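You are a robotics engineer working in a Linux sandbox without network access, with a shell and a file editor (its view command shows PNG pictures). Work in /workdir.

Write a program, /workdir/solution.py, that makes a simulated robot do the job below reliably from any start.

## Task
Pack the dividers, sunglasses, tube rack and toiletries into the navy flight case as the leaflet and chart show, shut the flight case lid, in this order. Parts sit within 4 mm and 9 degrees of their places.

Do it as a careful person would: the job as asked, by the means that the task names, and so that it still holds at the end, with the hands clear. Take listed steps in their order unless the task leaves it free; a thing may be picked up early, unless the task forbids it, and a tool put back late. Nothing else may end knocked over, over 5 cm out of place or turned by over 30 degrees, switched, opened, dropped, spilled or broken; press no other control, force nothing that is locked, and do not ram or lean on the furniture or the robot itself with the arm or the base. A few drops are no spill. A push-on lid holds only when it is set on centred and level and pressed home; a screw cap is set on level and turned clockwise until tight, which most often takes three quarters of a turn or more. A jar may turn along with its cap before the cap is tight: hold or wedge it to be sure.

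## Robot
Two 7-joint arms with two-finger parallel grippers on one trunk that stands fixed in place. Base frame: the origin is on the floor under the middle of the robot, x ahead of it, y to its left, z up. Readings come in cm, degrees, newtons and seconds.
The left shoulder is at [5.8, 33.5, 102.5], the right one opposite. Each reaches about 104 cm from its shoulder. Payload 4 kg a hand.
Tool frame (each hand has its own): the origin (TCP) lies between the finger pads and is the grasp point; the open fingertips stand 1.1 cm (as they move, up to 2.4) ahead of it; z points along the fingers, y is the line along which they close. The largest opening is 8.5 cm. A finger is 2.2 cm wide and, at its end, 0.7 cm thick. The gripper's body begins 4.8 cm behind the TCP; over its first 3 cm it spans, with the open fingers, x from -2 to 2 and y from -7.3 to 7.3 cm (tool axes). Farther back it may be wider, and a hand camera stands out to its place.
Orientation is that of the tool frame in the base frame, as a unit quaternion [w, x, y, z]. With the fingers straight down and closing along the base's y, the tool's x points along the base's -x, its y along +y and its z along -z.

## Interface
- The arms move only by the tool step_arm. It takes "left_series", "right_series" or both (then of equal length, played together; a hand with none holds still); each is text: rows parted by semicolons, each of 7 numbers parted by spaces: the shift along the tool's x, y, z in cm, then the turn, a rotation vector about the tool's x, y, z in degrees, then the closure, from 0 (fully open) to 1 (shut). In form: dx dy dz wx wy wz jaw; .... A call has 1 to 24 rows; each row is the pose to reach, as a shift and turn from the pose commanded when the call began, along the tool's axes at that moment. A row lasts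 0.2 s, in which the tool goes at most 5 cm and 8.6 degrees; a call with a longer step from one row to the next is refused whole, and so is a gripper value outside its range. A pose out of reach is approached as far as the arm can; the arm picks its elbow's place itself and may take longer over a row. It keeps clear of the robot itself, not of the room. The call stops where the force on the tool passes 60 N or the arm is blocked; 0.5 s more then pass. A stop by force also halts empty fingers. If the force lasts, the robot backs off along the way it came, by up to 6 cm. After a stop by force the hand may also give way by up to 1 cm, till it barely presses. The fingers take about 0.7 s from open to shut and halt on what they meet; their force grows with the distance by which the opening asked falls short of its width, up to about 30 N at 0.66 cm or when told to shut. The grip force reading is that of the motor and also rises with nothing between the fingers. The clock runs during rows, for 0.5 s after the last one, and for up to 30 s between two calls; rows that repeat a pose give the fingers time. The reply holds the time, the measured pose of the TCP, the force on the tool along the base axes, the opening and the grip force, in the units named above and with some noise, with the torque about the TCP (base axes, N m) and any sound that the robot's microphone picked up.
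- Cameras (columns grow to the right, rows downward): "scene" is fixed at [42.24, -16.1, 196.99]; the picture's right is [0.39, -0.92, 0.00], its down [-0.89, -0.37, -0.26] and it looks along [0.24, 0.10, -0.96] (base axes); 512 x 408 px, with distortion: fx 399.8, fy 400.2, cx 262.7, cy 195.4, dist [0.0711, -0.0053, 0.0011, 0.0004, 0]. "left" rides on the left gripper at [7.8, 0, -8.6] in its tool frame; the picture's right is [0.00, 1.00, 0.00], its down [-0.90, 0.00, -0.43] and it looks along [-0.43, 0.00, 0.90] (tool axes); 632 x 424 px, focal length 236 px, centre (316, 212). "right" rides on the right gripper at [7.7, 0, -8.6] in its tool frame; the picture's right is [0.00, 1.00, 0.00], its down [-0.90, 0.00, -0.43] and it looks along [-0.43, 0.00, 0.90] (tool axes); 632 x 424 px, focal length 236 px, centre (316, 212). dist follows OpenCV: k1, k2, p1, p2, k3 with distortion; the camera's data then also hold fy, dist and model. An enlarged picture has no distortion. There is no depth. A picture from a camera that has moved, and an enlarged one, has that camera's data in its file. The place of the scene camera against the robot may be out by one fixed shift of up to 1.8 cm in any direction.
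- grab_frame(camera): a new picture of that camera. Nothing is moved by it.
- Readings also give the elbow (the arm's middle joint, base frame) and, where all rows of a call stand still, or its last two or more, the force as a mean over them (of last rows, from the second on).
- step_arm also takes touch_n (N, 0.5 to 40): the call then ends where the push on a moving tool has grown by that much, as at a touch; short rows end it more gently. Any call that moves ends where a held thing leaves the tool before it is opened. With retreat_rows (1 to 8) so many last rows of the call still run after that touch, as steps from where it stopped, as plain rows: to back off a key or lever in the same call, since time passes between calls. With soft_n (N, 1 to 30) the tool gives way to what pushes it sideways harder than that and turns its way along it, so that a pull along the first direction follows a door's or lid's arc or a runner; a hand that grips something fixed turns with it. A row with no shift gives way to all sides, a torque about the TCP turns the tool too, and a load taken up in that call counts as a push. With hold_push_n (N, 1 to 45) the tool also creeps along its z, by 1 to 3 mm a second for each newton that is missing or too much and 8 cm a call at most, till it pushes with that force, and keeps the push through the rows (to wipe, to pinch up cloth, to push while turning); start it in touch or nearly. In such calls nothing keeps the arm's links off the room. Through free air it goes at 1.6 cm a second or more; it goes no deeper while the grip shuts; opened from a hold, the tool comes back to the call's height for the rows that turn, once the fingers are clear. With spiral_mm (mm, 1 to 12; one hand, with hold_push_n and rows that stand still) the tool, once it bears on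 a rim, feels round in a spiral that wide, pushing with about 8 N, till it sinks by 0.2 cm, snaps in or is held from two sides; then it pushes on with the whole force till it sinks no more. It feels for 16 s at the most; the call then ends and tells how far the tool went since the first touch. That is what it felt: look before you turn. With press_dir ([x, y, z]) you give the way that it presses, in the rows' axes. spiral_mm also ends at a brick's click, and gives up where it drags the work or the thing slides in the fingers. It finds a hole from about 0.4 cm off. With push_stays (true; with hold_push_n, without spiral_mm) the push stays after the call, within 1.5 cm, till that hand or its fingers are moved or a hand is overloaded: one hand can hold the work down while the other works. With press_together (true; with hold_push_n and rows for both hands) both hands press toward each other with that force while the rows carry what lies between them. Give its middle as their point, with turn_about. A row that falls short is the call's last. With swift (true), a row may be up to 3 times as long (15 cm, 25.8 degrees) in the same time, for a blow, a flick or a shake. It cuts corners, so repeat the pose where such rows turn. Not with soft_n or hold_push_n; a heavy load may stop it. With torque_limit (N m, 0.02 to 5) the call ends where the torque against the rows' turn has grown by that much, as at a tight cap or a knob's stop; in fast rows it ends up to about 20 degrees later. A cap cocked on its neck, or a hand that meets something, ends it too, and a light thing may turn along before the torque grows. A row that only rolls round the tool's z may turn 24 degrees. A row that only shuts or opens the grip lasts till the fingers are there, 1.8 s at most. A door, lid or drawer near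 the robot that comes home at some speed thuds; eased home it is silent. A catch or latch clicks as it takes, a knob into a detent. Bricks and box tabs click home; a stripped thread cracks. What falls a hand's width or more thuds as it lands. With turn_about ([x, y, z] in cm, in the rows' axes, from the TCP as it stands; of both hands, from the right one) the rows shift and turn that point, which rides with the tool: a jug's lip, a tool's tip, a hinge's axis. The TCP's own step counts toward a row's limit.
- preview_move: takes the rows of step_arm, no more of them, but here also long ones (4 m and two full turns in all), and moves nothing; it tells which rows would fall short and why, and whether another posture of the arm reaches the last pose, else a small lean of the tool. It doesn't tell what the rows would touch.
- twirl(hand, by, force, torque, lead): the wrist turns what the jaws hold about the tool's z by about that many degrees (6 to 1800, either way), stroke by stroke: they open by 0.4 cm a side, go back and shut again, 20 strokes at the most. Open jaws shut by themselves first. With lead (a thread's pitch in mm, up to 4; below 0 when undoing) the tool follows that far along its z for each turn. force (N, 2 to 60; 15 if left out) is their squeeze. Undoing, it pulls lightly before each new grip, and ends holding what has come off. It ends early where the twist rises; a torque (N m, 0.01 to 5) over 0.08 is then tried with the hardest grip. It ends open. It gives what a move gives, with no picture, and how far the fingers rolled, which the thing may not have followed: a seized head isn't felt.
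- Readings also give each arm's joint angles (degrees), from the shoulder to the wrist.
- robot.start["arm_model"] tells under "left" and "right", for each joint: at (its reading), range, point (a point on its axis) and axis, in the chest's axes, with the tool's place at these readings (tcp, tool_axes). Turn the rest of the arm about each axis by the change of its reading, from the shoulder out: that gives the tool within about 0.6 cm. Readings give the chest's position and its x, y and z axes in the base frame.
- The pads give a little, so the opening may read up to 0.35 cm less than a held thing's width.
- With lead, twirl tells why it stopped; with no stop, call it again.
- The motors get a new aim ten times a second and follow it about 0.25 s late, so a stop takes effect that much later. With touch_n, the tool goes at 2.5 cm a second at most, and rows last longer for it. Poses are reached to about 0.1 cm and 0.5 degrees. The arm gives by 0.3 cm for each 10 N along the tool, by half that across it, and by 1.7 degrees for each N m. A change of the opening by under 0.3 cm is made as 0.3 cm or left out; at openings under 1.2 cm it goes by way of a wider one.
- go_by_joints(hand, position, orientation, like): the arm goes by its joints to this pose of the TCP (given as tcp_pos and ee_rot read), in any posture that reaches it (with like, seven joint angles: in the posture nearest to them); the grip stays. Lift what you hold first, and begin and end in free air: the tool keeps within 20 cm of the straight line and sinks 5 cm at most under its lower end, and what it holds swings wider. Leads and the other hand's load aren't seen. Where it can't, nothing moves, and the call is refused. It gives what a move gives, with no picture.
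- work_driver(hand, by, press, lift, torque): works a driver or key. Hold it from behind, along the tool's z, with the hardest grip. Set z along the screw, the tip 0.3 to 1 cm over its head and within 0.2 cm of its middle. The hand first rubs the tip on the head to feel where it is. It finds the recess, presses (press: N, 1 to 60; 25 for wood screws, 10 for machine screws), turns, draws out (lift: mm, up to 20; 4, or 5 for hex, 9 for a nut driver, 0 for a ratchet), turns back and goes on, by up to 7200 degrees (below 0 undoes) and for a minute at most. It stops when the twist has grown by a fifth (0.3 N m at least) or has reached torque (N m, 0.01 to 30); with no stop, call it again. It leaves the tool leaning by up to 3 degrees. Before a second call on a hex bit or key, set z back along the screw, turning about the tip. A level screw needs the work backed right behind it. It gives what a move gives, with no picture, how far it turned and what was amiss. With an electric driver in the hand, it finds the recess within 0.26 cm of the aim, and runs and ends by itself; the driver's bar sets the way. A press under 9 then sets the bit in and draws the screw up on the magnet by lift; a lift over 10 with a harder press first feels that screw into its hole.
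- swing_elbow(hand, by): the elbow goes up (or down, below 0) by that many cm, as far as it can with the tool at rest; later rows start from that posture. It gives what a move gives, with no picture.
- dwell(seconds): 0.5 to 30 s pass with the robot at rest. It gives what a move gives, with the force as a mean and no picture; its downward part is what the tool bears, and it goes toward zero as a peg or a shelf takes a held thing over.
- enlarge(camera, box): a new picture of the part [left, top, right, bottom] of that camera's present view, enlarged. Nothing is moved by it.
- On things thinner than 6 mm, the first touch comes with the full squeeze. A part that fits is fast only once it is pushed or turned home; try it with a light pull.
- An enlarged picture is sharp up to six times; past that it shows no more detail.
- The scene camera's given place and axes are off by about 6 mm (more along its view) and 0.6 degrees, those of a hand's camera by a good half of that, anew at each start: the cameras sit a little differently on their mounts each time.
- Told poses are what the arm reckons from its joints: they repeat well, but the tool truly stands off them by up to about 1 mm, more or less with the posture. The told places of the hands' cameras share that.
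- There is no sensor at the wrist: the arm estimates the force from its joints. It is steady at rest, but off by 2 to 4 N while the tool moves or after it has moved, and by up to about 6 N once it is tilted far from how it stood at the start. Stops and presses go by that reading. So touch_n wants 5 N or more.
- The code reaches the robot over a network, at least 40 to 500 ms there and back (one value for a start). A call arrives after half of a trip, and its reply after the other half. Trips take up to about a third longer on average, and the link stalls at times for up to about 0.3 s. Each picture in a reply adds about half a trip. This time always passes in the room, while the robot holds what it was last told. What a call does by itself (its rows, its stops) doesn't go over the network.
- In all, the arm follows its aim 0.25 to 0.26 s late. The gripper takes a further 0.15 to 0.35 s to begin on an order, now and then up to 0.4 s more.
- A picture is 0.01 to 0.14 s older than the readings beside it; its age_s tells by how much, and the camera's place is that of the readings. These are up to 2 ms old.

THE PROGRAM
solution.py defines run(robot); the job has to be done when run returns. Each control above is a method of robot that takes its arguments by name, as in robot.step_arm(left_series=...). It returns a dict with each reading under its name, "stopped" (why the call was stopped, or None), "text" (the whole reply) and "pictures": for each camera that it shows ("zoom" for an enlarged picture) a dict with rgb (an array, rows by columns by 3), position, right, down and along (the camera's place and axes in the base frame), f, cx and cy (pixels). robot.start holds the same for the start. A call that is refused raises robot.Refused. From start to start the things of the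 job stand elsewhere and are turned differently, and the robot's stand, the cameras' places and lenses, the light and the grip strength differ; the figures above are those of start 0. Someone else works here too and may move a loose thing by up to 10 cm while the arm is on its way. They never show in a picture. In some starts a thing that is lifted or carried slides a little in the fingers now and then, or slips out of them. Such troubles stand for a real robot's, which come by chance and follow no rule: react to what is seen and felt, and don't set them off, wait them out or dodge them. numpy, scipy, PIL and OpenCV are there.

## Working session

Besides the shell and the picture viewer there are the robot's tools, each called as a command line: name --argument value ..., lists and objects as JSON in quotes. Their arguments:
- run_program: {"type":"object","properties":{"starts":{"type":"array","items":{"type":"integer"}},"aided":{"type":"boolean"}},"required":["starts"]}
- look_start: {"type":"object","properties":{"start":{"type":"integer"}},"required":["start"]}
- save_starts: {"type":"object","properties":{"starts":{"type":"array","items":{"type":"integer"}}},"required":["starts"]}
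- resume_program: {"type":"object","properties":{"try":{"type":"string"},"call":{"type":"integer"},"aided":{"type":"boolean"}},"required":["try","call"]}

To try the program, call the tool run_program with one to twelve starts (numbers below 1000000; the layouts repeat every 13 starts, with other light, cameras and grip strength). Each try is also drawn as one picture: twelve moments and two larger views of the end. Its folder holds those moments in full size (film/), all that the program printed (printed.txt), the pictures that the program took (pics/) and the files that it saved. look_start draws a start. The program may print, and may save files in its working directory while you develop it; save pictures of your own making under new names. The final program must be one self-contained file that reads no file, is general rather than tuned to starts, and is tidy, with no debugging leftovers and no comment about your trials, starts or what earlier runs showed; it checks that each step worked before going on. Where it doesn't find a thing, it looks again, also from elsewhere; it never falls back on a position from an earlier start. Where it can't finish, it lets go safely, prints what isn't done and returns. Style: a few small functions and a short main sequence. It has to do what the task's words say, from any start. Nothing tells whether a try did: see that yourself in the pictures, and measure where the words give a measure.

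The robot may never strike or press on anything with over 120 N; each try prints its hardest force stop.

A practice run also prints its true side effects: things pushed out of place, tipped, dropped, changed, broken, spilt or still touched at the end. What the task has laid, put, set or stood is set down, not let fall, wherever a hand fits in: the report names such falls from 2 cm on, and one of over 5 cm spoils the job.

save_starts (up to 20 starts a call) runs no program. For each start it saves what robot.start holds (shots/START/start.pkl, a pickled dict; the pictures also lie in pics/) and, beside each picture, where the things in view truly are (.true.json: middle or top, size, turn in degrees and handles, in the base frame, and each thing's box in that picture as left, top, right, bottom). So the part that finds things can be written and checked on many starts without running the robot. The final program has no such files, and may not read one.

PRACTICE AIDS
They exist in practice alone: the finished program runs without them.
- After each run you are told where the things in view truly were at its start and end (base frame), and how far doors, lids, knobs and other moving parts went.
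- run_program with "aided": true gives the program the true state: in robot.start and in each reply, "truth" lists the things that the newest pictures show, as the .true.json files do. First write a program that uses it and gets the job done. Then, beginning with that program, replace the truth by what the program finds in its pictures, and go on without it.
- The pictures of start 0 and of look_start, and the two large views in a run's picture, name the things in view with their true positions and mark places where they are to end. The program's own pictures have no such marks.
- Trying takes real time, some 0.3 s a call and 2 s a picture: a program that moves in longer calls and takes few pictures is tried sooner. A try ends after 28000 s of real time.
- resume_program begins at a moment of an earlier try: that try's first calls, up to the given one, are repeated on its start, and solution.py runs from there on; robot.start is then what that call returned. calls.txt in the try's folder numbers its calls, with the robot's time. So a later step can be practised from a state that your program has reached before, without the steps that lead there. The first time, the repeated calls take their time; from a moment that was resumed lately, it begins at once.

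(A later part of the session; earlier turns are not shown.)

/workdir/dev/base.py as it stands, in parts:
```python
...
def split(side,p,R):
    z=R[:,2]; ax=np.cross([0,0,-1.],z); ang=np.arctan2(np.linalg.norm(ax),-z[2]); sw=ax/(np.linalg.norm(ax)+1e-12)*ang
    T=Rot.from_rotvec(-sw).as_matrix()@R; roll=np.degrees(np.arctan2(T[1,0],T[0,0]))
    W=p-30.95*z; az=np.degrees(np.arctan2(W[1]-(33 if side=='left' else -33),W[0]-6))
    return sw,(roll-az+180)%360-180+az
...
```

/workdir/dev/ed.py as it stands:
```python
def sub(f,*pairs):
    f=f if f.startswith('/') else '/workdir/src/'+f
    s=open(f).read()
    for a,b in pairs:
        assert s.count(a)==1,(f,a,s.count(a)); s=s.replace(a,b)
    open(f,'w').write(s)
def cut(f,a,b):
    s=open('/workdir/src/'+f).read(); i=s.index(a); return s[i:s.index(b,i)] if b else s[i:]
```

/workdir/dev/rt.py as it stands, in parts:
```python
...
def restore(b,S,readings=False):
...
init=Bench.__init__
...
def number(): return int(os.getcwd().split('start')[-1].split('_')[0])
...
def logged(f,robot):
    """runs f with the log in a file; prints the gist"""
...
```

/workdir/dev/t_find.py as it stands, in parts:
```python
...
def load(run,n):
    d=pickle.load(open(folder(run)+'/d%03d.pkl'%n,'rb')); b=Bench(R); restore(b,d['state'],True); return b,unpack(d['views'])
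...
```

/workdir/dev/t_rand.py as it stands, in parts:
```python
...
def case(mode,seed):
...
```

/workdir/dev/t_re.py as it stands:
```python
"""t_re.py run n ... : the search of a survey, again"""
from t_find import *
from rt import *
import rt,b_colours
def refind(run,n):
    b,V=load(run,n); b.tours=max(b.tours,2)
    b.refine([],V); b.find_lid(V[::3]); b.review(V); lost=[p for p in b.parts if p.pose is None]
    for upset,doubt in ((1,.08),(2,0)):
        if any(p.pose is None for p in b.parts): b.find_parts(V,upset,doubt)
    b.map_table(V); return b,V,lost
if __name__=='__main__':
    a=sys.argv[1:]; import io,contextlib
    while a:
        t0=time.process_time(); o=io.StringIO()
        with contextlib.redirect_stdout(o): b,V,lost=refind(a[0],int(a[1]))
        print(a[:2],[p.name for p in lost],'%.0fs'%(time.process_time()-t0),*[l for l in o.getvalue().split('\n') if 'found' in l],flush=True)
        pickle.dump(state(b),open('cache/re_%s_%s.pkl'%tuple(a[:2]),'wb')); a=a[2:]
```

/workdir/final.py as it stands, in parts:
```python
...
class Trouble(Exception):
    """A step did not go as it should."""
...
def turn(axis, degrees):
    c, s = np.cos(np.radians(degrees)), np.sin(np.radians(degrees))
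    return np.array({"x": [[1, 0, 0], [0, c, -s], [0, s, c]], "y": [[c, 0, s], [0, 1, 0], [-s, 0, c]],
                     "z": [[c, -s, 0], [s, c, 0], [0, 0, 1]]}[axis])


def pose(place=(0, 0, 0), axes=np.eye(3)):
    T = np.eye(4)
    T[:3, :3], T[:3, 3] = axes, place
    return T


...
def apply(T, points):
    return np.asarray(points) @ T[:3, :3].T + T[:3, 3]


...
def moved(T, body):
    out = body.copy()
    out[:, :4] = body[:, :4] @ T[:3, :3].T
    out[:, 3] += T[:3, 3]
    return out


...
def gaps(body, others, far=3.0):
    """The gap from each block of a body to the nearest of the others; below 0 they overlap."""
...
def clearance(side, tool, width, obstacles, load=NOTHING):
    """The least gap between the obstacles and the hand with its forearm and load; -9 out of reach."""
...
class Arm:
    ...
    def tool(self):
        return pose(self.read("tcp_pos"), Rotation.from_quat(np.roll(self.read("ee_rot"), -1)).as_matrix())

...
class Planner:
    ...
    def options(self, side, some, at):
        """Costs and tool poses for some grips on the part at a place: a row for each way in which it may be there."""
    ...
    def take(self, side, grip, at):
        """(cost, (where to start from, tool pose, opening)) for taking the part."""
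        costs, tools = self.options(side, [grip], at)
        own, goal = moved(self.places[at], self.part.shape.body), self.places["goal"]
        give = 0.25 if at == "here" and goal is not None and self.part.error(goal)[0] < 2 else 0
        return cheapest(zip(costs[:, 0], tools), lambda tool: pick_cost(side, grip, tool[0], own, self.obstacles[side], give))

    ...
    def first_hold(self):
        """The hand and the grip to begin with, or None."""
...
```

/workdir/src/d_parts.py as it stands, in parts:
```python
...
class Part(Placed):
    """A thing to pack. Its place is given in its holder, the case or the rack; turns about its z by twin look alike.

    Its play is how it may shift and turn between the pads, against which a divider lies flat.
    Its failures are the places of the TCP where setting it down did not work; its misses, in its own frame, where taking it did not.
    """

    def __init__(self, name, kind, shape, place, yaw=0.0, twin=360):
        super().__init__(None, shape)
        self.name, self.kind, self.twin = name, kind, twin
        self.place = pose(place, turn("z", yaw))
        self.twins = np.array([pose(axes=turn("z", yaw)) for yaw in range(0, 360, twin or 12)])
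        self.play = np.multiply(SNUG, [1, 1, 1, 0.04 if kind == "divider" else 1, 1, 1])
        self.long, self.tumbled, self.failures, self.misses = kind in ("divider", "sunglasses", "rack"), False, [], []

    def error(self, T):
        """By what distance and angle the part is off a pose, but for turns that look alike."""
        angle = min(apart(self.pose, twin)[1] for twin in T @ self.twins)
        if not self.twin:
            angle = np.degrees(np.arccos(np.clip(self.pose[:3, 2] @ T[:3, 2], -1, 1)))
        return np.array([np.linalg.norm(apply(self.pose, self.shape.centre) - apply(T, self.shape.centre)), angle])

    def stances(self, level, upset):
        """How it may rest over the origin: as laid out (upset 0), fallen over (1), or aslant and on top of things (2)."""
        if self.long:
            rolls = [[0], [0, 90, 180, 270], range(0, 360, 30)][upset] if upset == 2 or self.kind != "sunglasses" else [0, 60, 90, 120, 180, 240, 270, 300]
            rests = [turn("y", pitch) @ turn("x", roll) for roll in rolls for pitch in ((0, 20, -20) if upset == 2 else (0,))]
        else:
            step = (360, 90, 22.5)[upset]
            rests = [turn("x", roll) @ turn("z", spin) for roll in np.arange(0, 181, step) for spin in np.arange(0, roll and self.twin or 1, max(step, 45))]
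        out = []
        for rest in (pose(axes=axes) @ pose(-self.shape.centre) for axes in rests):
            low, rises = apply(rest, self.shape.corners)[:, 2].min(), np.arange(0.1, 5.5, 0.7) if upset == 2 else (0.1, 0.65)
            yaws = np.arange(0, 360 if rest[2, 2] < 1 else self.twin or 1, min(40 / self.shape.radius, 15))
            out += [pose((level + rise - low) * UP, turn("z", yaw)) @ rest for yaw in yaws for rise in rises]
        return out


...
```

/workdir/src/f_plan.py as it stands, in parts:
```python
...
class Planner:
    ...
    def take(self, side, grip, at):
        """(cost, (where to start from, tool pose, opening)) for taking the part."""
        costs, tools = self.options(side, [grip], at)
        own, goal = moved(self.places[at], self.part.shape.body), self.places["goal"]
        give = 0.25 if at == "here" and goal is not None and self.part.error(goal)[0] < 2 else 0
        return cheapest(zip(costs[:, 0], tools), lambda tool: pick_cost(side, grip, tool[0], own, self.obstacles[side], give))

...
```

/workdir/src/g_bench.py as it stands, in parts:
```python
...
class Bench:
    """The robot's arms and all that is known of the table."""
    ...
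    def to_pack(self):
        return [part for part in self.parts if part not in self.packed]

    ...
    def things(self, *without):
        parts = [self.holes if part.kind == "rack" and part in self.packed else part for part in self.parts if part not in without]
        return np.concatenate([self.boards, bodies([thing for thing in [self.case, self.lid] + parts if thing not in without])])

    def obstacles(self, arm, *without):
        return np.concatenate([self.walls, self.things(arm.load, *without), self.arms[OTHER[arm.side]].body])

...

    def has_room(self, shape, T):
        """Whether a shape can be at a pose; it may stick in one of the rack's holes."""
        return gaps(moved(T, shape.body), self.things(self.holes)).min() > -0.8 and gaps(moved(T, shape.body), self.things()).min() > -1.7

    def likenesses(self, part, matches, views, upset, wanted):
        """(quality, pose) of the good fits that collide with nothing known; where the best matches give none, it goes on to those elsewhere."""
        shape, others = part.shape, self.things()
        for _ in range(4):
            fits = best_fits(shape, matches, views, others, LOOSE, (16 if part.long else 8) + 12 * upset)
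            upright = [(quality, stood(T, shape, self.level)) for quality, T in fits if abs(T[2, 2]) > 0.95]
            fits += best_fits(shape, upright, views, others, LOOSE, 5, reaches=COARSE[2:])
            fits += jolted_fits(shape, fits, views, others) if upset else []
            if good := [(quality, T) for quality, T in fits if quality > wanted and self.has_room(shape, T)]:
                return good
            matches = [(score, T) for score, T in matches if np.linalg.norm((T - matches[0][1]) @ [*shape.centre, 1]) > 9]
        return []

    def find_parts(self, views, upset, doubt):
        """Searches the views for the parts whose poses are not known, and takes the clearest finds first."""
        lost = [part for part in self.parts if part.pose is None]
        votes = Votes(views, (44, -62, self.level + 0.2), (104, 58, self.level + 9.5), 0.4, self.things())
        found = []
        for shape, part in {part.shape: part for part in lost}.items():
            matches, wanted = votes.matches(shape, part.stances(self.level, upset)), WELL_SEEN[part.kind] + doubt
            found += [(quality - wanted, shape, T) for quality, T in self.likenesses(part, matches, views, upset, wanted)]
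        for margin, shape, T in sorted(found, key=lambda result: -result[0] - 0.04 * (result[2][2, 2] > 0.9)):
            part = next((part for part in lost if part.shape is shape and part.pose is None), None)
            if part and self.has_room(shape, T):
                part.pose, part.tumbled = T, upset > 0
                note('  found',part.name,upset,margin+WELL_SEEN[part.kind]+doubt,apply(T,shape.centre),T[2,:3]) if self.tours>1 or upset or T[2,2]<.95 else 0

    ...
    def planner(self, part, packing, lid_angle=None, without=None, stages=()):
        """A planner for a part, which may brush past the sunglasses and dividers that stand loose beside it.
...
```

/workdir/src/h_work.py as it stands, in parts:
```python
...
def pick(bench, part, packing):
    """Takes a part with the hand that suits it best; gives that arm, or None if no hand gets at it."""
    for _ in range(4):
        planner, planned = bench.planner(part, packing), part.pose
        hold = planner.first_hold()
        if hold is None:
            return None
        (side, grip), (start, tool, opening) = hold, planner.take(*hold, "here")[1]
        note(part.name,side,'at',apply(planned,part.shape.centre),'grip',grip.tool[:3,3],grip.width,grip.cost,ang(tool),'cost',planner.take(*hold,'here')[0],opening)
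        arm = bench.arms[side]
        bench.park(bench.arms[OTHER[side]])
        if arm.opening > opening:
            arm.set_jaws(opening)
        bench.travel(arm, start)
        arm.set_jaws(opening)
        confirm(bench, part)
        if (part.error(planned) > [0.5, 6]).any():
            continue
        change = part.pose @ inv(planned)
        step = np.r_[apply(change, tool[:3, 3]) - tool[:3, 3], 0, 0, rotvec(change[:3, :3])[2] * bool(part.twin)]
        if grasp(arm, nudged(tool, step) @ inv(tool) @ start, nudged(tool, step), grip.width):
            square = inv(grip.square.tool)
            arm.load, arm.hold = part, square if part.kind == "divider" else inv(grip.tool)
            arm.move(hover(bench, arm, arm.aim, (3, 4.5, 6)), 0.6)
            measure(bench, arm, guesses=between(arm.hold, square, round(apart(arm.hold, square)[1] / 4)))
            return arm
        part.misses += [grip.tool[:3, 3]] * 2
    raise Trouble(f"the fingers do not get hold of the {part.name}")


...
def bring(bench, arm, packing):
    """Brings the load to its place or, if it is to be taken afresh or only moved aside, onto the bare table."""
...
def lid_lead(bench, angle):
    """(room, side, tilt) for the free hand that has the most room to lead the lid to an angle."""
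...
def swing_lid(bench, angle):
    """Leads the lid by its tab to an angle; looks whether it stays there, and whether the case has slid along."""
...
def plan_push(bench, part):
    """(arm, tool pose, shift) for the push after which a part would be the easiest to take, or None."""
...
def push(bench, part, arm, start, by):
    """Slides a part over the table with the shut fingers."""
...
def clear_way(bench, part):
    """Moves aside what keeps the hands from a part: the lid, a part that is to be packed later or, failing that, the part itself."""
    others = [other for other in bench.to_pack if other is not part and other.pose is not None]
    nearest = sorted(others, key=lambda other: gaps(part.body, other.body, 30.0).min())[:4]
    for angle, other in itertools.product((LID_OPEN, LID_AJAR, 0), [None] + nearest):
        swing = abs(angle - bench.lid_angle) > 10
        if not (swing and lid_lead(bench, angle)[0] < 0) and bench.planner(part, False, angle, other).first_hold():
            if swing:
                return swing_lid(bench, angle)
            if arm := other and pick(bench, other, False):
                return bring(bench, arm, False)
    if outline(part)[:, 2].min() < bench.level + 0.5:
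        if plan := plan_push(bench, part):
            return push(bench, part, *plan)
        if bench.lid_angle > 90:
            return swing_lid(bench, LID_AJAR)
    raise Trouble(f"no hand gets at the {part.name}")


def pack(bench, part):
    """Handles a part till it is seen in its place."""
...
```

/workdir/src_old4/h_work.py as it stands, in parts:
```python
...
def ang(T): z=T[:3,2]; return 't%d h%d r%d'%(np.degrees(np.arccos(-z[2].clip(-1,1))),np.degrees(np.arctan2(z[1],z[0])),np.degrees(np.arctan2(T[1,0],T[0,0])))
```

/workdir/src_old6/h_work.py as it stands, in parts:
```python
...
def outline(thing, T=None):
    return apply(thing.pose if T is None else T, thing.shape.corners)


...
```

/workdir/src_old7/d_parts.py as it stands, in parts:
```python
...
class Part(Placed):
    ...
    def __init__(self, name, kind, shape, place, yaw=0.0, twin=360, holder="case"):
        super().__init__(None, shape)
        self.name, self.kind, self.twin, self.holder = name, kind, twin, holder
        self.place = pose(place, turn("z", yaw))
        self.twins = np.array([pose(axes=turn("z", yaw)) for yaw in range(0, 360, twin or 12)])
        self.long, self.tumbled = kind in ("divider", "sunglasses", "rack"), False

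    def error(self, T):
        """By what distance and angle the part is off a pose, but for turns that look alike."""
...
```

```bash
cd /workdir/dev; export OMP_NUM_THREADS=1 OPENBLAS_NUM_THREADS=1
python - <<'E'
from ed import *
sub('g_bench.py',
('''    def has_room(self, shape, T):
        """Whether a shape can be at a pose; it may stick in one of the rack's holes."""
        return gaps(moved(T, shape.body), self.things(self.holes)).min() > -0.8 and gaps(moved(T, shape.body), self.things()).min() > -1.7
''','''    def has_room(self, part, T):
        """Whether a part can be at a pose; a small one may stick in one of the rack's holes or between the tubes."""
        return gaps(moved(T, part.shape.body), self.things()).min() > (-0.8 if part.long else -1.6)
'''),
('if quality > wanted and self.has_room(shape, T)]','if quality > wanted and self.has_room(part, T)]'),
('if part and self.has_room(shape, T):','if part and self.has_room(part, T):'))
sub('d_parts.py',
('''        if self.long:
            rolls = [[0], [0, 90, 180, 270], range(0, 360, 30)][upset] if upset == 2 or self.kind != "sunglasses" else [0, 60, 90, 120, 180, 240, 270, 300]
            rests = [turn("y", pitch) @ turn("x", roll) for roll in rolls for pitch in ((0, 20, -20) if upset == 2 else (0,))]
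        else:
''','''        if self.long and upset == 2:
            rests = [turn("y", pitch) @ turn("x", roll) for roll in range(0, 360, 30) for pitch in (0, 20, -20)]
        elif self.kind == "sunglasses":
            rests = [turn("x", roll) for roll in (0, 60, 90, 120, 180, 240, 270, 300)]
        elif self.long:
            rests = [turn("x", roll) for roll in range(0, 360, 90 if upset else 360)]
        else:
'''))
E
timeout 560 python t_re.py 035_127 62 035_135 68 035_128 74 035_129 74; cat surveys.py
```

```text
['035_127', '62'] ['night cream'] 54s   found night cream 2 0.41 [75.6  -8.4  77.36] [ 0.99 -0.07  0.12]
['035_135', '68'] ['foot cream'] 57s   found foot cream 2 0.53 [72.44  1.08 78.56] [-0.36  0.72  0.59]
['035_128', '74'] ['hand gel'] 34s   found hand gel 2 0.66 [60.56  2.49 77.07] [ 0.03  1.   -0.01]
['035_129', '74'] ['foot cream'] 17s   found foot cream 1 0.48 [ 68.77 -10.37  80.24] [-0.01 -0.02  1.  ]
"""surveys.py RUN : numbers of the survey dumps"""
import sys,glob,pickle
for r in sys.argv[1:]:
    f=sorted(glob.glob('/workdir/runs/'+r.replace('_','_start')+'/d*.pkl')); import os
    print(r,[int(x[-7:-4]) for x in f if os.path.getsize(x)>1.2e6])
```

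```bash
cd /workdir/dev; export OMP_NUM_THREADS=1 OPENBLAS_NUM_THREADS=1
cat > t_x.py <<'E'
from rt import *
from t_route import R
import sys
for k in ('035_127_62','035_135_68','035_128_74'):
    b=Bench(R); restore(b,pickle.load(open('cache/re_%s.pkl'%k,'rb')),True)
    p=b.to_pack[0]; t0=time.time()
    pl=b.planner(p,True); h=pl.first_hold()
    print(k,p.name,apply(p.pose,p.shape.centre),p.pose[:3,2],h and (h[0],h[1].tool[:3,3],h[1].width,pl.take(*h,'here')[0]),'%.0fs'%(time.time()-t0))
    # best gap among the grips
    own=p.body; res=[]
    for side in SIDES:
        for g in pl.grips:
            costs,tools=pl.options(side,[g],'here')
            for c,T in zip(costs[:,0],tools):
                if c<NEVER: res.append((clearance(side,T[0],g.width,pl.obstacles[side]),side,g.tool[:3,3].round(1).tolist(),g.width,ang(T[0])))
    res.sort(key=lambda r:-r[0]); print(len(res),*res[:3],sep='\n   ')
E
timeout 560 python t_x.py
```

```text
035_127_62 night cream [75.6  -8.4  77.36] [0.33 0.94 0.12] None 1s
233
   (np.float64(0.12217257494666867), 'right', [-1.9, 0.5, 1.1], 2.36, 't12 h11 r-109')
   (np.float64(0.033394307452623256), 'right', [-1.9, 0.5, 1.5], 2.36, 't13 h-57 r-112')
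   (np.float64(-0.14855162013510914), 'right', [-1.9, 0.5, 0.6], 2.36, 't28 h48 r-105')
035_135_68 foot cream [72.44  1.08 78.56] [0.68 0.44 0.59] None 1s
302
   (np.float64(-0.10798696901581706), 'left', [-0.9, 1.6, 1.7], 2.36, 't11 h48 r-145')
   (np.float64(-0.1662964886576198), 'left', [-0.5, 1.7, 2.0], 2.36, 't9 h-54 r-153')
   (np.float64(-0.18287977802893485), 'left', [-0.5, 1.8, 1.7], 2.36, 't14 h-12 r-151')
035_128_74 hand gel [60.56  2.49 77.07] [ 0.16  0.99 -0.01] None 4s
1718
   (np.float64(0.08203313589628825), 'right', [1.6, 0.0, 5.7], np.float64(1.8), 't45 h88 r-106')
   (np.float64(0.05626608457946225), 'left', [1.9, 0.0, 7.5], np.float64(1.8), 't26 h-114 r-95')
   (np.float64(0.054623833722175386), 'left', [2.0, 0.0, 7.2], np.float64(1.8), 't17 h-124 r-97')
```

```bash
cd /workdir/dev; cat drv_push.py; cat drv_drop.py; cat drv_full.py; cat ../src/e_arm.py; for s in 127 135 128 126; do grep -n "Looking" ../runs/035_start$s/log.txt | head -5; wc -l ../runs/035_start$s/calls.txt; done
```

```text
import sys; sys.path.insert(0,'/workdir/dev')
import rt
from rt import *
def lay(b,p,rng):
    """takes a part and lets it fall over in the far zone"""
    arm=pick(b,p,False)
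    if not arm: return print('no pick',p.name)
    s=SIDES[arm.side]; obst=b.obstacles(arm)
    for _ in range(20000):
        P=pose(axes=turn('z',rng.uniform(0,360))@turn('x',rng.choice([-1,1])*rng.uniform(55,90)))@pose(-p.shape.centre)
        P=shifted(P,(rng.uniform(82,93),rng.uniform(-40,40),b.level+rng.uniform(1,3)-apply(P,p.shape.corners)[:,2].min())); T=P@inv(arm.hold)
        if strain(arm.side,T,b.level)<NEVER and clearance(arm.side,T,arm.width+3,obst,arm.cargo)>0.9 and gaps(moved(P,p.shape.body),obst[1:]).min()>2.5: break
    else: print('no place'); return let_go(b,arm)
    b.travel(arm,hover(b,arm,T,(3,5))); arm.move(T); arm.load=None; arm.set_jaws(arm.width+3); arm.move(backed(arm.aim,5),1); p.pose=None; print('LAID',p.name,apply(P,p.shape.centre))
def main(robot):
    n=rt.number(); rng=np.random.default_rng(n); b=Bench(robot); b.survey()
    for i in [(16,2,9),(5,17,12),(2,15,4),(3,14,16)][n%4]:
        p=b.parts[i]
        try: lay(b,p,rng)
        except Trouble as e: print('T',e)
        for arm in b.arms.values():
            if arm.load: let_go(b,arm)
        b.survey()
        for _ in range(3):
            if p.pose is None: print('RES lost',p.name); break
            ok=bool(b.planner(p,False).first_hold()); print('RES',p.name,'at',apply(p.pose,p.shape.centre),'x',p.pose[:3,0],'z',p.pose[:3,2],'takeable',ok)
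            if ok and _: break
            plan=plan_push(b,p)
            if not plan: print('RES no push'); break
            G=min((T for s,by,T in slides(b,p) if np.allclose(by,plan[2])),key=lambda T:abs(gaps(moved(shifted(plan[1],plan[2]),hand_body(0.)),moved(T,p.shape.body)).min()-.6))
            print('RES   push',ang(plan[1]),plan[2],'expect',apply(G,p.shape.centre),'x',G[:3,0])
            try: push(b,p,*plan)
            except Trouble as e: print('T',e)
            b.survey()
def run(robot):
    rt.logged(main,robot); print(*[l for l in open('log.txt') if l.startswith(('RES','T ','no '))],sep='')
import sys; sys.path.insert(0,'/workdir/dev')
import rt, numpy as np
from rt import Arm, arm_chain, Rotation
CLEAN=(55,49,51)
def run(robot):
    n=rt.number(); rng=np.random.default_rng(n); todo=set() if n in CLEAN else set(rng.choice(18,2,replace=False).tolist()); travel=Arm.travel
    def dropping(arm,target,obstacles,waypoints):
        i=rt.B[-1].parts.index(arm.load) if arm.load else -1
        if i in todo:
            todo.discard(i); route=arm.route(target,obstacles,waypoints); u=rng.uniform(0,len(route)-1); k=int(u)
            for q in list(route[1:k+1])+[route[k]+(u-k)*(route[k+1]-route[k])]:
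                T=arm_chain(arm.side,q)[0]
                try: arm.drive(T,"go_by_joints",hand=arm.side,position=T[:3,3].tolist(),orientation=np.roll(Rotation.from_matrix(T[:3,:3]).as_quat(),1).tolist(),like=q.tolist())
                except robot.Refused: pass
            print('DROP',arm.load.name,arm.tool[:3,3].round(1)); arm.set_jaws(arm.width+2.5); arm.set_jaws(0)
        travel(arm,target,obstacles,waypoints)
    Arm.travel=dropping
    rt.logged(rt.h_work.run,robot)
import sys; sys.path.insert(0,'/workdir/dev')
import rt
def run(robot): rt.logged(rt.h_work.run,robot)
from d_parts import *
# ---------------------------------------------------------------- the arms

FRONT, ESCAPES = 50.0, [(-12, 0, 4), (-5, 0, 9), (-4, 0, 0), (0, 4, 0), (0, -4, 0)]


class Arm:
    """One arm with its camera. Its load is the part that it holds, and hold is that part's pose in the tool frame."""

    def __init__(self, robot, side, readings):
        self.robot, self.side, self.readings = robot, side, readings
        self.mount, self.aim = Placed(CAMERA), self.tool
        self.opening, self.load, self.hold = JAWS, None, None

    def read(self, name):
        return np.array(self.readings[f"{self.side}_{name}"], float)

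    @property
    def tool(self):
        return pose(self.read("tcp_pos"), Rotation.from_quat(np.roll(self.read("ee_rot"), -1)).as_matrix())

    @property
    def width(self):
        return round(float(np.clip(self.read("width"), 0, JAWS)), 1)

    @property
    def cargo(self):
        """The load's body in the tool frame."""
        return moved(self.hold, self.load.shape.body) if self.load else NOTHING

    @property
    def body(self):
        return np.concatenate([moved(self.tool, hand_body(self.width)), arm_chain(self.side, self.read("joint angles"))[1]])

    def drive(self, target, control, **arguments):
        """One call that is to end at a pose; tells whether it ran to its end, and minds the load."""
        self.readings.update(getattr(self.robot, control)(**arguments))
        stop = self.readings["stopped"] or ""
        note('   stop',stop[:110]) if stop else 0
        self.aim = self.tool if stop or (apart(self.tool, target) > [0.6, 3]).any() else between(target, self.tool, 4)[0]
        if part := self.load:
            part.pose = self.tool @ self.hold
            if "left the tool" in stop or self.read("width") < 0.08:
                self.readings.update(self.robot.dwell(seconds=1.0))
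                note('   width',self.read("width"))
                if self.read("width") < 0.08:
                    self.load = part.pose = None
                raise Trouble(f"the {part.name} slipped in the fingers")
        return not stop

    def play(self, poses, **options):
        """Goes through these poses; tells whether nothing stopped it."""
        for first in range(0, len(poses), 24):
            some = poses[first:first + 24]
            steps = [offset(np.eye(4), inv(self.aim) @ T) for T in some]
            rows = ";".join(" ".join(f"{value:.3f}" for value in (*step, 1 - self.opening / JAWS)) for step in steps)
            if not self.drive(some[-1], "step_arm", **{f"{self.side}_series": rows}, **options):
                return False
        return True

    def move(self, target, stride=1.5, **options):
        """Goes straight to a pose; tells whether nothing stopped it."""
        count = int(max(apart(self.aim, target) / [stride, min(3 * stride, 6)])) + 1
        return self.play(between(self.aim, target, count), **options)

    def feel(self, target, stride=0.4):
        """Goes gently to a pose or till it touches, making sure of a touch; gives the way that is left."""
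        if not self.move(target, stride, touch_n=6) and apart(self.tool, target)[0] > 0.6:
            self.move(nudged(self.aim, np.r_[0.4 * unit(self.aim[:3, 3] - target[:3, 3]), 0, 0, 0]))
            self.move(target, min(stride, 0.2), touch_n=8)
        return apart(self.tool, target)[0]

    def set_jaws(self, opening):
        self.opening = float(np.clip(opening, 0, JAWS))
        self.play([self.aim])

    def swing(self, start, end):
        """The postures, some 3 cm apart, by which the joints go from one to another."""
        return np.linspace(start, end, 2 + int(abs(end - start) @ [1.2, 1.2, 1, 1, 0.7, 0.7, 0.5] / 3))

    def detours(self, target, start, end):
        """Tool poses by which a way may lead; with a load, also many low ones that go round things."""
        near = [via for T in (self.tool, target)
                for via in (lifted(self.side, T, 5), lifted(self.side, T, 12), backed(T, 10), *(shifted(T, by) for by in ESCAPES))]
        shares, steps = (np.linspace(0, 1, 5), itertools.product((-9, -4.5, 0, 5), (-2, 0, 2.5, 5, 9))) if self.load else ([0.5], [(0, 0), (0, 4), (0, 9)])
        line = [pose((self.tool + share * (target - self.tool))[:3, 3], arm_chain(self.side, start + share * (end - start))[0][:3, :3]) for share in shares]
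        return near + [lifted(self.side, shifted(T, (x, 0, 0)), z) for x, z in steps for T in line]

    def route(self, target, obstacles, waypoints):
        """The postures that lead to a tool pose by a short way that is well clear of the obstacles, and keeps a load low over the table."""
        start, end, body = self.read("joint angles"), posture(self.side, target), np.concatenate([hand_body(self.width), self.cargo])
        if end is None:
            raise Trouble(f"the {self.side} arm cannot reach there")

        def gap(tool, forearm):
            return gaps(np.concatenate([moved(tool, body), forearm]), obstacles).min()

        def risk(joints):
            tool, forearm = arm_chain(self.side, joints)
            if (have := gap(tool, forearm)) >= 1.5:
                return 0
            wanted = min(1.5, *(room - 0.3 * abs(room) - 0.05 + apart(tool, T) @ [0.08, 0.015] for T, room in ends))
            return NEVER if have < min(wanted - 0.5, 0.2) else 600 * max(wanted - have, 0) ** 2 + 3000 * (have < min(wanted, 0.2))

        def leg_risk(a, b):
            total, way = 0, self.swing(postures[a], postures[b])
            for joints in np.concatenate([way[first::5] for first in (2, 4, 1, 3, 0)]):
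                if (total := total + risk(joints)) == NEVER:
                    break
            return total

        ends = [(chain[0], gap(*chain)) for chain in (arm_chain(self.side, start), arm_chain(self.side, end))]
        vias = [posture(self.side, T) for T in waypoints + self.detours(target, start, end)]
        postures = np.array([start] + [q for q in vias if q is not None and risk(q) < NEVER] + [end])
        x, _, z = np.array([arm_chain(self.side, q)[0][:3, 3] for q in postures]).T
        peril = np.ones(len(postures))
        if self.load:
            peril += 0.5 * np.maximum(z - min(z[0], z[-1]), 0) + 0.5 * np.maximum(FRONT + self.load.shape.corners[:, 2].max() - x, 0)
        path = shortest_path((abs(postures[:, None] - postures).max(2) + 25) * (peril[:, None] + peril) / 2, leg_risk)
        if path is None:
            raise Trouble(f"the {self.side} arm finds no clear way")
        return postures[path]

    def travel(self, target, obstacles, waypoints):
        """Goes by the joints to a tool pose in free air, and comes to rest there."""
        route = self.route(target, obstacles, waypoints)
        legs = [q for a, b in zip(route, route[1:]) for q in np.linspace(a, b, 2 + int(abs(b - a).max() / 60))[1:]]
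        for joints in legs:
            T = target if joints is legs[-1] else arm_chain(self.side, joints)[0]
            orientation = np.roll(Rotation.from_matrix(T[:3, :3]).as_quat(), 1).tolist()
            try:
                ran = self.drive(T, "go_by_joints", hand=self.side, position=T[:3, 3].tolist(), orientation=orientation, like=joints.tolist())
            except self.robot.Refused:
                note('   refused',self.read("joint angles"),joints)
                ran = self.play([arm_chain(self.side, q)[0] for q in self.swing(self.read("joint angles"), joints)])
            if not ran:
                raise Trouble(f"the {self.side} arm was stopped on its way")
        self.drive(target, "dwell", seconds=1.0)

    def pictures(self, boxes, others):
        """Views of these parts of the camera's field, all from one stand."""
        stand, hands = Placed(self.tool), np.concatenate([self.body[:14], others])
        shots = [self.robot.enlarge(camera=self.side, box=[float(edge) for edge in box])["pictures"]["zoom"] for box in boxes]
        return [View(shot, stand, self.mount, hands) for shot in shots]

    def frame(self, points):
        """The part of the camera's field that holds these points."""
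        local = apply(inv(self.tool @ self.mount.pose), points)
        pixels = np.clip(local[:, :2] / np.maximum(local[:, 2:], 1) * FOCAL + FIELD / 2, 0, FIELD)
        half = FIELD / 2 * np.clip(((np.ptp(pixels, axis=0) + 16) / FIELD).max(), 1 / 6, 1)
        middle = np.clip((pixels.min(0) + pixels.max(0)) / 2, half, FIELD - half)
        return np.r_[middle - half, middle + half]
23:Looking again: the divider slipped in the fingers.
124:Looking again: the night cream slipped in the fingers.
137:Looking again: the night cream is not to be seen.
155:Looking again: the night cream is not to be seen.
168:Looking again: the night cream is not to be seen.
1876 ../runs/035_start127/calls.txt
101:Looking again: the night cream slipped in the fingers.
146:Looking again: the foot cream slipped in the fingers.
160:Looking again: the foot cream is not to be seen.
179:Looking again: the foot cream is not to be seen.
193:Looking again: the foot cream is not to be seen.
1924 ../runs/035_start135/calls.txt
121:Looking again: the face wash slipped in the fingers.
156:Looking again: the hand gel slipped in the fingers.
173:Looking again: no hand gets at the hand gel.
188:Looking again: no hand gets at the hand gel.
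203:Looking again: no hand gets at the hand gel.
1789 ../runs/035_start128/calls.txt
12:Looking again: the divider slipped in the fingers.
23:Looking again: the divider is not to be seen.
37:Looking again: the divider is not where it was.
83:Looking again: the divider does not come to sit in its place.
125:Looking again: the divider does not come to sit in its place.
2204 ../runs/035_start126/calls.txt
```

```bash
cd /workdir/dev; export OMP_NUM_THREADS=1 OPENBLAS_NUM_THREADS=1
python - <<'E'
from ed import *
sub('d_parts.py',
('''    Its failures are the places of the TCP where setting it down did not work; its misses, in its own frame, where taking it did not.
''','''    Its failures are the places of the TCP where setting it down did not work; its misses, in its own frame, where taking it did not.
    Its give is how far the fingers may brush into the things round it, where there is no other way to take it.
'''),
('''        self.long, self.tumbled, self.failures, self.misses = kind in ("divider", "sunglasses", "rack"), False, [], []
''','''        self.long, self.tumbled = kind in ("divider", "sunglasses", "rack"), False
        self.failures, self.misses, self.give = [], [], 0.0
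'''))
sub('f_plan.py',
('''        give = 0.25 if at == "here" and goal is not None and self.part.error(goal)[0] < 2 else 0
''','''        give = max(self.part.give, 0.25 * (goal is not None and self.part.error(goal)[0] < 2)) if at == "here" else 0
'''))
sub('h_work.py',
('''            arm.load, arm.hold = part, square if part.kind == "divider" else inv(grip.tool)
''','''            arm.load, arm.hold, part.give = part, square if part.kind == "divider" else inv(grip.tool), 0.0
'''),
('''        swing = abs(angle - bench.lid_angle) > 10
        if not (swing and lid_lead(bench, angle)[0] < 0) and bench.planner(part, False, angle, other).first_hold():
            if swing:
                return swing_lid(bench, angle)
            if arm := other and pick(bench, other, False):
                return bring(bench, arm, False)
    if outline(part)[:, 2].min() < bench.level + 0.5:
        if plan := plan_push(bench, part):
            return push(bench, part, *plan)
        if bench.lid_angle > 90:
            return swing_lid(bench, LID_AJAR)
    raise Trouble(f"no hand gets at the {part.name}")
''','''        swing = abs(angle - bench.lid_angle) > 10
        if not (swing and lid_lead(bench, angle)[0] < 0) and bench.planner(part, False, angle, other).first_hold():
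            if swing and (other is None or bench.planner(other, False, angle).first_hold()):
                return swing_lid(bench, angle)
            if arm := other and not swing and pick(bench, other, False):
                return bring(bench, arm, False)
    if outline(part)[:, 2].min() < bench.level + 0.5:
        if plan := plan_push(bench, part):
            return push(bench, part, *plan)
        if bench.lid_angle > 90 and part.pose[0, 3] > bench.case.pose[0, 3]:
            return swing_lid(bench, LID_AJAR)
    if part.give > 0.8:
        raise Trouble(f"no hand gets at the {part.name}")
    part.give += 0.3
'''))
E
cat > t_x.py <<'E'
from rt import *
from t_route import R
import sys
for k in ('035_127_62','035_135_68','035_128_74'):
    b=Bench(R); restore(b,pickle.load(open('cache/re_%s.pkl'%k,'rb')),True)
    p=b.to_pack[0]
    for p.give in (.3,.6,.9):
        t0=time.time(); pl=b.planner(p,True); h=pl.first_hold()
        print(k,p.name,p.give,h and (h[0],h[1].tool[:3,3],h[1].width,pl.take(*h,'here')[0],pl.take(*h,'here')[1][2],ang(pl.take(*h,'here')[1][1])),'%.0fs'%(time.time()-t0))
E
timeout 560 python t_x.py; grep -n "#6[0-9]@\|#7[0-9]@" ../runs/035_start127/log.txt | tail -3; sed -n 100,140p ../runs/035_start127/log.txt | cut -c1-150; head -3 ../runs/035_start127/calls.txt | cut -c1-200
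```

```text
035_127_62 night cream 0.3 ('right', array([-1.95,  0.52,  1.1 ]), 2.36, np.float64(2.007303676391126), 3.0, 't12 h11 r-109') 1s
035_127_62 night cream 0.6 ('right', array([-1.95,  0.52,  1.1 ]), 2.36, np.float64(1.0750828417352498), 3.0, 't12 h11 r-109') 1s
035_127_62 night cream 0.9 ('right', array([-1.95,  0.52,  1.1 ]), 2.36, np.float64(0.5185828352431814), 3.4, 't12 h11 r-109') 1s
035_135_68 foot cream 0.3 ('left', array([-0.94,  1.62,  1.74]), 2.36, np.float64(3.292297215566322), 3.0, 't11 h48 r-145') 1s
035_135_68 foot cream 0.6 ('left', array([-0.41,  1.52,  2.17]), 2.36, np.float64(3.355370548117542), 3.0, 't12 h-105 r-155') 1s
035_135_68 foot cream 0.9 ('left', array([0.  , 1.65, 6.15]), 2.9, np.float64(3.1182683437191963), 3.9, 't22 h-89 r-165') 1s
035_128_74 hand gel 0.3 ('left', array([1.64, 0.  , 7.89]), np.float64(1.8), np.float64(3.4568698862863347), np.float64(2.8), 't45 h-106 r-91') 2s
035_128_74 hand gel 0.6 ('left', array([1.64, 0.  , 7.89]), np.float64(1.8), np.float64(2.2119467956133763), np.float64(2.8), 't45 h-106 r-91') 2s
035_128_74 hand gel 0.9 ('left', array([1.62, 0.  , 5.57]), 2.4, np.float64(2.167593203375084), 3.0, 't48 h-117 r-80') 2s
202:lid 0.48 99.99 #75@2047
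217:lid 0.54 53.43 #76@2129
220:lid 0.43 53.57 #78@2273
  measure [0.85 0.74] hold [-0.    0.   -0.   -0.08  0.04 -0.02] #50@821
  measure [0.88 0.68] hold [ 0.   -0.    0.   -0.01  0.02  0.  ] #51@824
  down [-0.03  0.    0.17] [-1.2  0.7  2.8]
  measure [0.87 0.73] hold [-0.    0.01 -0.   -0.21 -0.06 -0.01] #52@836
  confirm 0.85 [0.02 0.05] #53@843
  is off by 0.08 0.12
sun cream right at [ 68.52 -42.22  78.33] grip [0.65 0.   8.5 ] 1.2 0.0 t24 h26 r-154 cost 0.52 3.5
  confirm 0.62 [0.13 0.89] #54@855
  gripped 1.37 of 1.2 24.6 [-0.7 -0.2 -0.5]
  measure [0.6] hold [-0.02 -0.01 -0.02  0.15 -0.43  0.92] #55@865
  put t24 h90 r-88 ease 0.0 gap 1.55 reach 70.67
  measure [0.51 0.8 ] hold [-0.03 -0.01  0.02 -0.23 -0.9  -0.1 ] #56@879
  measure [0.51 0.8 ] hold [-0.    0.02  0.01 -0.36  0.    0.23] #57@882
  down [-0.01  0.    0.16] [0.  0.3 2. ]
  measure [0.46 0.81] hold [-0.06  0.01  0.05 -0.4  -0.67 -0.8 ] #58@887
  confirm 0.48 [0.1  1.29] #59@893
  is off by 0.09 0.47
night cream right at [ 55.93 -32.2   78.01] grip [1.27 0.   7.39] 1.2 0.0 t54 h52 r-127 cost 1.2 4.7
  confirm 0.72 [0.1  0.48] #60@905
  gripped 1.66 of 1.2 24.7 [-0.3 -0.8 -1. ]
  measure [0.58] hold [-0.09  0.02  0.13  0.54 -1.08  1.15] #61@915
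  put t53 h90 r-87 ease 0.0 gap 0.02 reach 69.06
DROP night cream [ 74.1 -14.4  88.3]
   width 0.0
Looking again: the night cream slipped in the fingers.
refine 0.64 [68.06 -0.01 73.91]
lid 0.46 100.03 #63@1081
  review divider 0.58 244.39 [0.11 0.62]
  review divider 0.69 248.19 [0.07 0.85]
  review divider 0.74 334.97 [0.06 0.62]
  review white sunglasses 0.63 979.98 [0.23 0.87]
  review green sunglasses 0.63 1120.74 [0.15 0.38]
  review yellow sunglasses 0.67 963.85 [0.07 0.25]
  review tube rack 0.8 960.41 [0.06 0.23]
  review sun cream 0.51 375.8 [0.05 2.91]
  review night cream 0.14 312.86 
missing ['night cream']
Looking again: the night cream is not to be seen.
refine 0.63 [68.07 -0.02 73.91]
lid 0.5 99.47 #65@1254
  review divider 0.57 240.44 [0.06 0.87]
1 2.8 s go_by_joints
2 5.8 s go_by_joints
3 7.5 s dwell
```

```bash
cd /workdir/dev; cat > drv_resume.py <<'E'
import sys; sys.path.insert(0,'/workdir/dev')
import rt, pickle
DUMPS={127:('035',62),135:('035',68),128:('035',74),126:('035',5)}
def run(robot):
    n=rt.number(); r,d=DUMPS[n]; S=pickle.load(open('/workdir/runs/%s_start%d/d%03d.pkl'%(r,n,d),'rb'))['state']; init=rt.Bench.__init__
    def restored(b,robot): init(b,robot); rt.restore(b,S)
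    rt.Bench.__init__=restored
    rt.logged(rt.h_work.run,robot)
E
cp drv_resume.py ../solution.py
python - <<'E'
import pickle,re
for n,d in ((127,62),(135,68),(128,74),(126,5)):
    S=pickle.load(open('/workdir/runs/035_start%d/d%03d.pkl'%(n,d),'rb'))['state']; t=S['readings']['time']
    L=[l.split() for l in open('/workdir/runs/035_start%d/calls.txt'%n)]
    print(n,t,[l[:4] for l in L if float(l[1])<=t+0.1][-1])
E
```

```text
127 1081.4 ['593', '1081.4', 's', 'dwell']
135 1146.7 ['646', '1146.7', 's', 'dwell']
128 1127.5 ['655', '1127.5', 's', 'dwell']
126 428.0 ['208', '428.0', 's', 'dwell']
```

resume_program --try "035_start127" --call 593

```text
start 127: the program ran to its end; ended at 2196 s after 592 calls; force stops 0; side effects: none; picture: runs/036_start127/film.png
truly, at the start (base frame, cm): tan divider middle [52.1, 30.5, 76.1], turned 61.0 degrees; tan divider middle [60.2, 27.0, 76.1], turned -90.0 degrees; tan divider middle [54.8, 8.8, 75.5], turned 90.0 degrees; folded white sunglasses middle [71.8, 41.3, 76.5], turned -12.0 degrees; folded green sunglasses middle [70.3, 24.4, 77.1], turned 95.0 degrees; folded yellow sunglasses middle [89.9, 22.1, 76.5], turned 55.0 degrees; cream tube rack middle [73.7, -24.6, 76.0], turned -90.0 degrees; sun cream tube middle [68.4, -42.3, 78.4], turned 26.0 degrees; night cream tube middle [55.9, -32.3, 78.1], turned 52.0 degrees; foot cream tube middle [66.4, -48.8, 78.4], turned -140.0 degrees; face wash tube middle [84.6, -40.0, 78.1], turned -136.0 degrees; hand gel bottle middle [85.5, -47.2, 77.7], turned -166.0 degrees; perfume roller middle [72.3, -50.3, 77.6], turned 46.0 degrees; eye drop bottle middle [58.9, -27.0, 77.0], turned -164.0 degrees; mint tin middle [75.4, -36.7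, 75.3], turned -5.0 degrees; earplug pot middle [57.2, -39.0, 75.5], turned 125.0 degrees
truly, at the end (base frame, cm): tan divider middle [74.5, 5.2, 76.0], turned 90.0 degrees; tan divider middle [67.2, 5.2, 76.0], turned -90.0 degrees; tan divider middle [70.8, 5.2, 76.0], turned 90.0 degrees; folded white sunglasses middle [76.4, 5.1, 77.0], turned -90.0 degrees; folded green sunglasses middle [72.7, 5.2, 77.0], turned -90.0 degrees; folded yellow sunglasses middle [69.0, 5.2, 77.0], turned -91.0 degrees; cream tube rack middle [68.2, -8.1, 76.5], turned -90.0 degrees; sun cream tube middle [74.8, -5.4, 78.8], turned 87.0 degrees; night cream tube middle [74.8, -10.9, 78.5], turned -93.0 degrees; foot cream tube middle [70.5, -5.4, 78.8], turned -90.0 degrees; face wash tube middle [70.5, -11.0, 78.5], turned -90.0 degrees; hand gel bottle middle [66.1, -5.3, 78.2], turned -137.0 degrees; perfume roller middle [66.1, -10.9, 78.1], turned -19.0 degrees; eye drop bottle middle [61.7, -10.9, 77.5], turned 94.0 degrees; mint tin middle [62.2, 10.4, 75.8], turned 149.0 degrees; earplug pot middle [62.1, 5.2, 76.0], turned 67.0 degrees
The case is packed and its lid is shut. caught 0 real 692 cpu 87 MB 220
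```

resume_program --try "035_start135" --call 646

```text
start 135: the program ran to its end; ended at 2024 s after 509 calls; force stops 0; side effects: none; picture: runs/037_start135/film.png
truly, at the start (base frame, cm): tan divider middle [56.6, 30.6, 76.1], turned -88.0 degrees; tan divider middle [64.2, 29.9, 76.1], turned -90.0 degrees; tan divider middle [49.8, 40.2, 75.5], turned -99.0 degrees; folded white sunglasses middle [77.3, 31.2, 77.1], turned -88.0 degrees; folded green sunglasses middle [70.0, 45.9, 76.5], turned -22.0 degrees; folded yellow sunglasses middle [84.0, 35.3, 77.1], turned 89.0 degrees; cream tube rack middle [73.0, -17.2, 76.0], turned -90.0 degrees; sun cream tube middle [56.2, -14.4, 78.4], turned 12.0 degrees; night cream tube middle [68.5, -39.3, 78.1], turned 100.0 degrees; foot cream tube middle [77.5, -25.5, 78.4], turned -14.0 degrees; face wash tube middle [63.6, -32.6, 78.1], turned -46.0 degrees; hand gel bottle middle [76.5, -30.8, 77.7], turned -149.0 degrees; perfume roller middle [90.0, -17.2, 77.6], turned -55.0 degrees; lip balm stick middle [76.2, -39.9, 77.2], turned -82.0 degrees; eye drop bottle middle [86.3, -28.9, 77.0], turned 6.0 degrees; mint tin middle [59.8, -25.2, 75.3], turned -179.0 degrees
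truly, at the end (base frame, cm): tan divider middle [70.6, 10.2, 76.0], turned -90.0 degrees; tan divider middle [74.2, 10.3, 76.0], turned -90.0 degrees; tan divider middle [67.0, 10.2, 76.0], turned -90.0 degrees; folded white sunglasses middle [76.1, 10.3, 77.0], turned -90.0 degrees; folded green sunglasses middle [72.6, 10.2, 77.0], turned -90.0 degrees; folded yellow sunglasses middle [68.7, 10.2, 77.0], turned -90.0 degrees; cream tube rack middle [68.1, -3.2, 76.5], turned -90.0 degrees; sun cream tube middle [74.6, -0.4, 78.8], turned 87.0 degrees; night cream tube middle [74.6, -5.9, 78.5], turned 89.0 degrees; foot cream tube middle [70.2, -0.4, 78.8], turned 83.0 degrees; face wash tube middle [70.3, -5.9, 78.5], turned -89.0 degrees; hand gel bottle middle [65.8, -0.3, 78.2], turned -166.0 degrees; lip balm stick middle [61.6, -0.4, 77.7], turned -57.0 degrees; eye drop bottle middle [61.6, -6.0, 77.5], turned 84.0 degrees; mint tin middle [61.9, 15.3, 75.8], turned -143.0 degrees; earplug pot middle [61.9, 10.2, 76.0], turned -88.0 degrees
The case is packed and its lid is shut. caught 0 real 510 cpu 97 MB 220
```

resume_program --try "035_start128" --call 655

```text
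start 128: the program ran to its end; ended at 5020 s after 2211 calls; force stops 0; side effects: none; picture: runs/038_start128/film.png
truly, at the start (base frame, cm): tan divider middle [56.0, 41.0, 76.1], turned -91.0 degrees; tan divider middle [51.0, 41.6, 75.5], turned 96.0 degrees; tan divider middle [66.4, 40.9, 76.1], turned -91.0 degrees; folded white sunglasses middle [76.8, 40.8, 77.1], turned -91.0 degrees; folded green sunglasses middle [72.1, 43.3, 77.1], turned -97.0 degrees; folded yellow sunglasses middle [82.0, 40.7, 77.1], turned -91.0 degrees; cream tube rack middle [82.1, -13.3, 76.0], turned 92.0 degrees; sun cream tube middle [83.9, -25.3, 78.4], turned 52.0 degrees; night cream tube middle [71.1, -34.9, 78.1], turned -83.0 degrees; foot cream tube middle [77.3, -33.8, 78.4], turned -63.0 degrees; face wash tube middle [55.4, -20.3, 78.1], turned -133.0 degrees; hand gel bottle middle [64.4, -12.7, 77.7], turned 171.0 degrees; perfume roller middle [66.3, -22.9, 77.6], turned 28.0 degrees; lip balm stick middle [71.7, -28.9, 77.2], turned 137.0 degrees; eye drop bottle middle [66.0, -28.4, 77.0], turned 104.0 degrees; mint tin middle [52.9, -8.8, 75.3], turned 78.0 degrees
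truly, at the end (base frame, cm): tan divider middle [74.2, 15.1, 76.0], turned -90.0 degrees; tan divider middle [67.0, 15.1, 76.0], turned 90.0 degrees; tan divider middle [70.6, 15.1, 76.0], turned -90.0 degrees; folded white sunglasses middle [76.1, 15.3, 77.0], turned -90.0 degrees; folded green sunglasses middle [72.5, 15.1, 77.0], turned -89.0 degrees; folded yellow sunglasses middle [69.0, 15.2, 77.0], turned -90.0 degrees; cream tube rack middle [68.1, 1.9, 76.5], turned 90.0 degrees; sun cream tube middle [74.8, 4.7, 78.8], turned 91.0 degrees; night cream tube middle [74.8, -0.9, 78.5], turned 89.0 degrees; foot cream tube middle [70.3, 4.6, 78.8], turned 91.0 degrees; face wash tube middle [66.6, -1.0, 77.0], turned -93.0 degrees; hand gel bottle middle [63.0, 3.6, 77.2], turned 107.0 degrees; perfume roller middle [66.3, -22.9, 77.6], turned 28.0 degrees; lip balm stick middle [71.7, -28.9, 77.2], turned 137.0 degrees; eye drop bottle middle [66.0, -28.4, 77.0], turned 104.0 degrees; mint tin middle [52.9, -8.8, 75.3], turned 78.0 degrees
Looking again: the face wash is not where it was. Looking again: the fingers do not get hold of the face wash. Looking again: the fingers do not get hold of the face wash. Looking again: the fingers do not get hold of the face wash. Looking again: the fingers do not get hold of the face wash. Looking again: the fingers do not get hold of the face wash. Looking again: the fingers do not get hold of the face wash. Looking again: the fingers do not get hold of the face wash. Looking again: the fingers do not get hold of the face wash. Looking again: the fingers do not get hold of the face wash. Looking again: the fingers do not get hold of the face wash. Looking again: the fingers do not get hold of the face wash. Looking again: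 the fingers do not get hold of the face wash. Looking again: the fingers do not get hold of the face wash. Looking again: the fingers do not get hold of the face wash. Looking again: the fingers do not get hold of the face wash. Not done: packing the face wash, packing the hand gel, packing the perfume, packing the lip balm, packing the eye drops, packing the plug, packing the earplug pot, packing the mint tin, shutting the lid. caught 0 real 2716 cpu 345 MB 229
```

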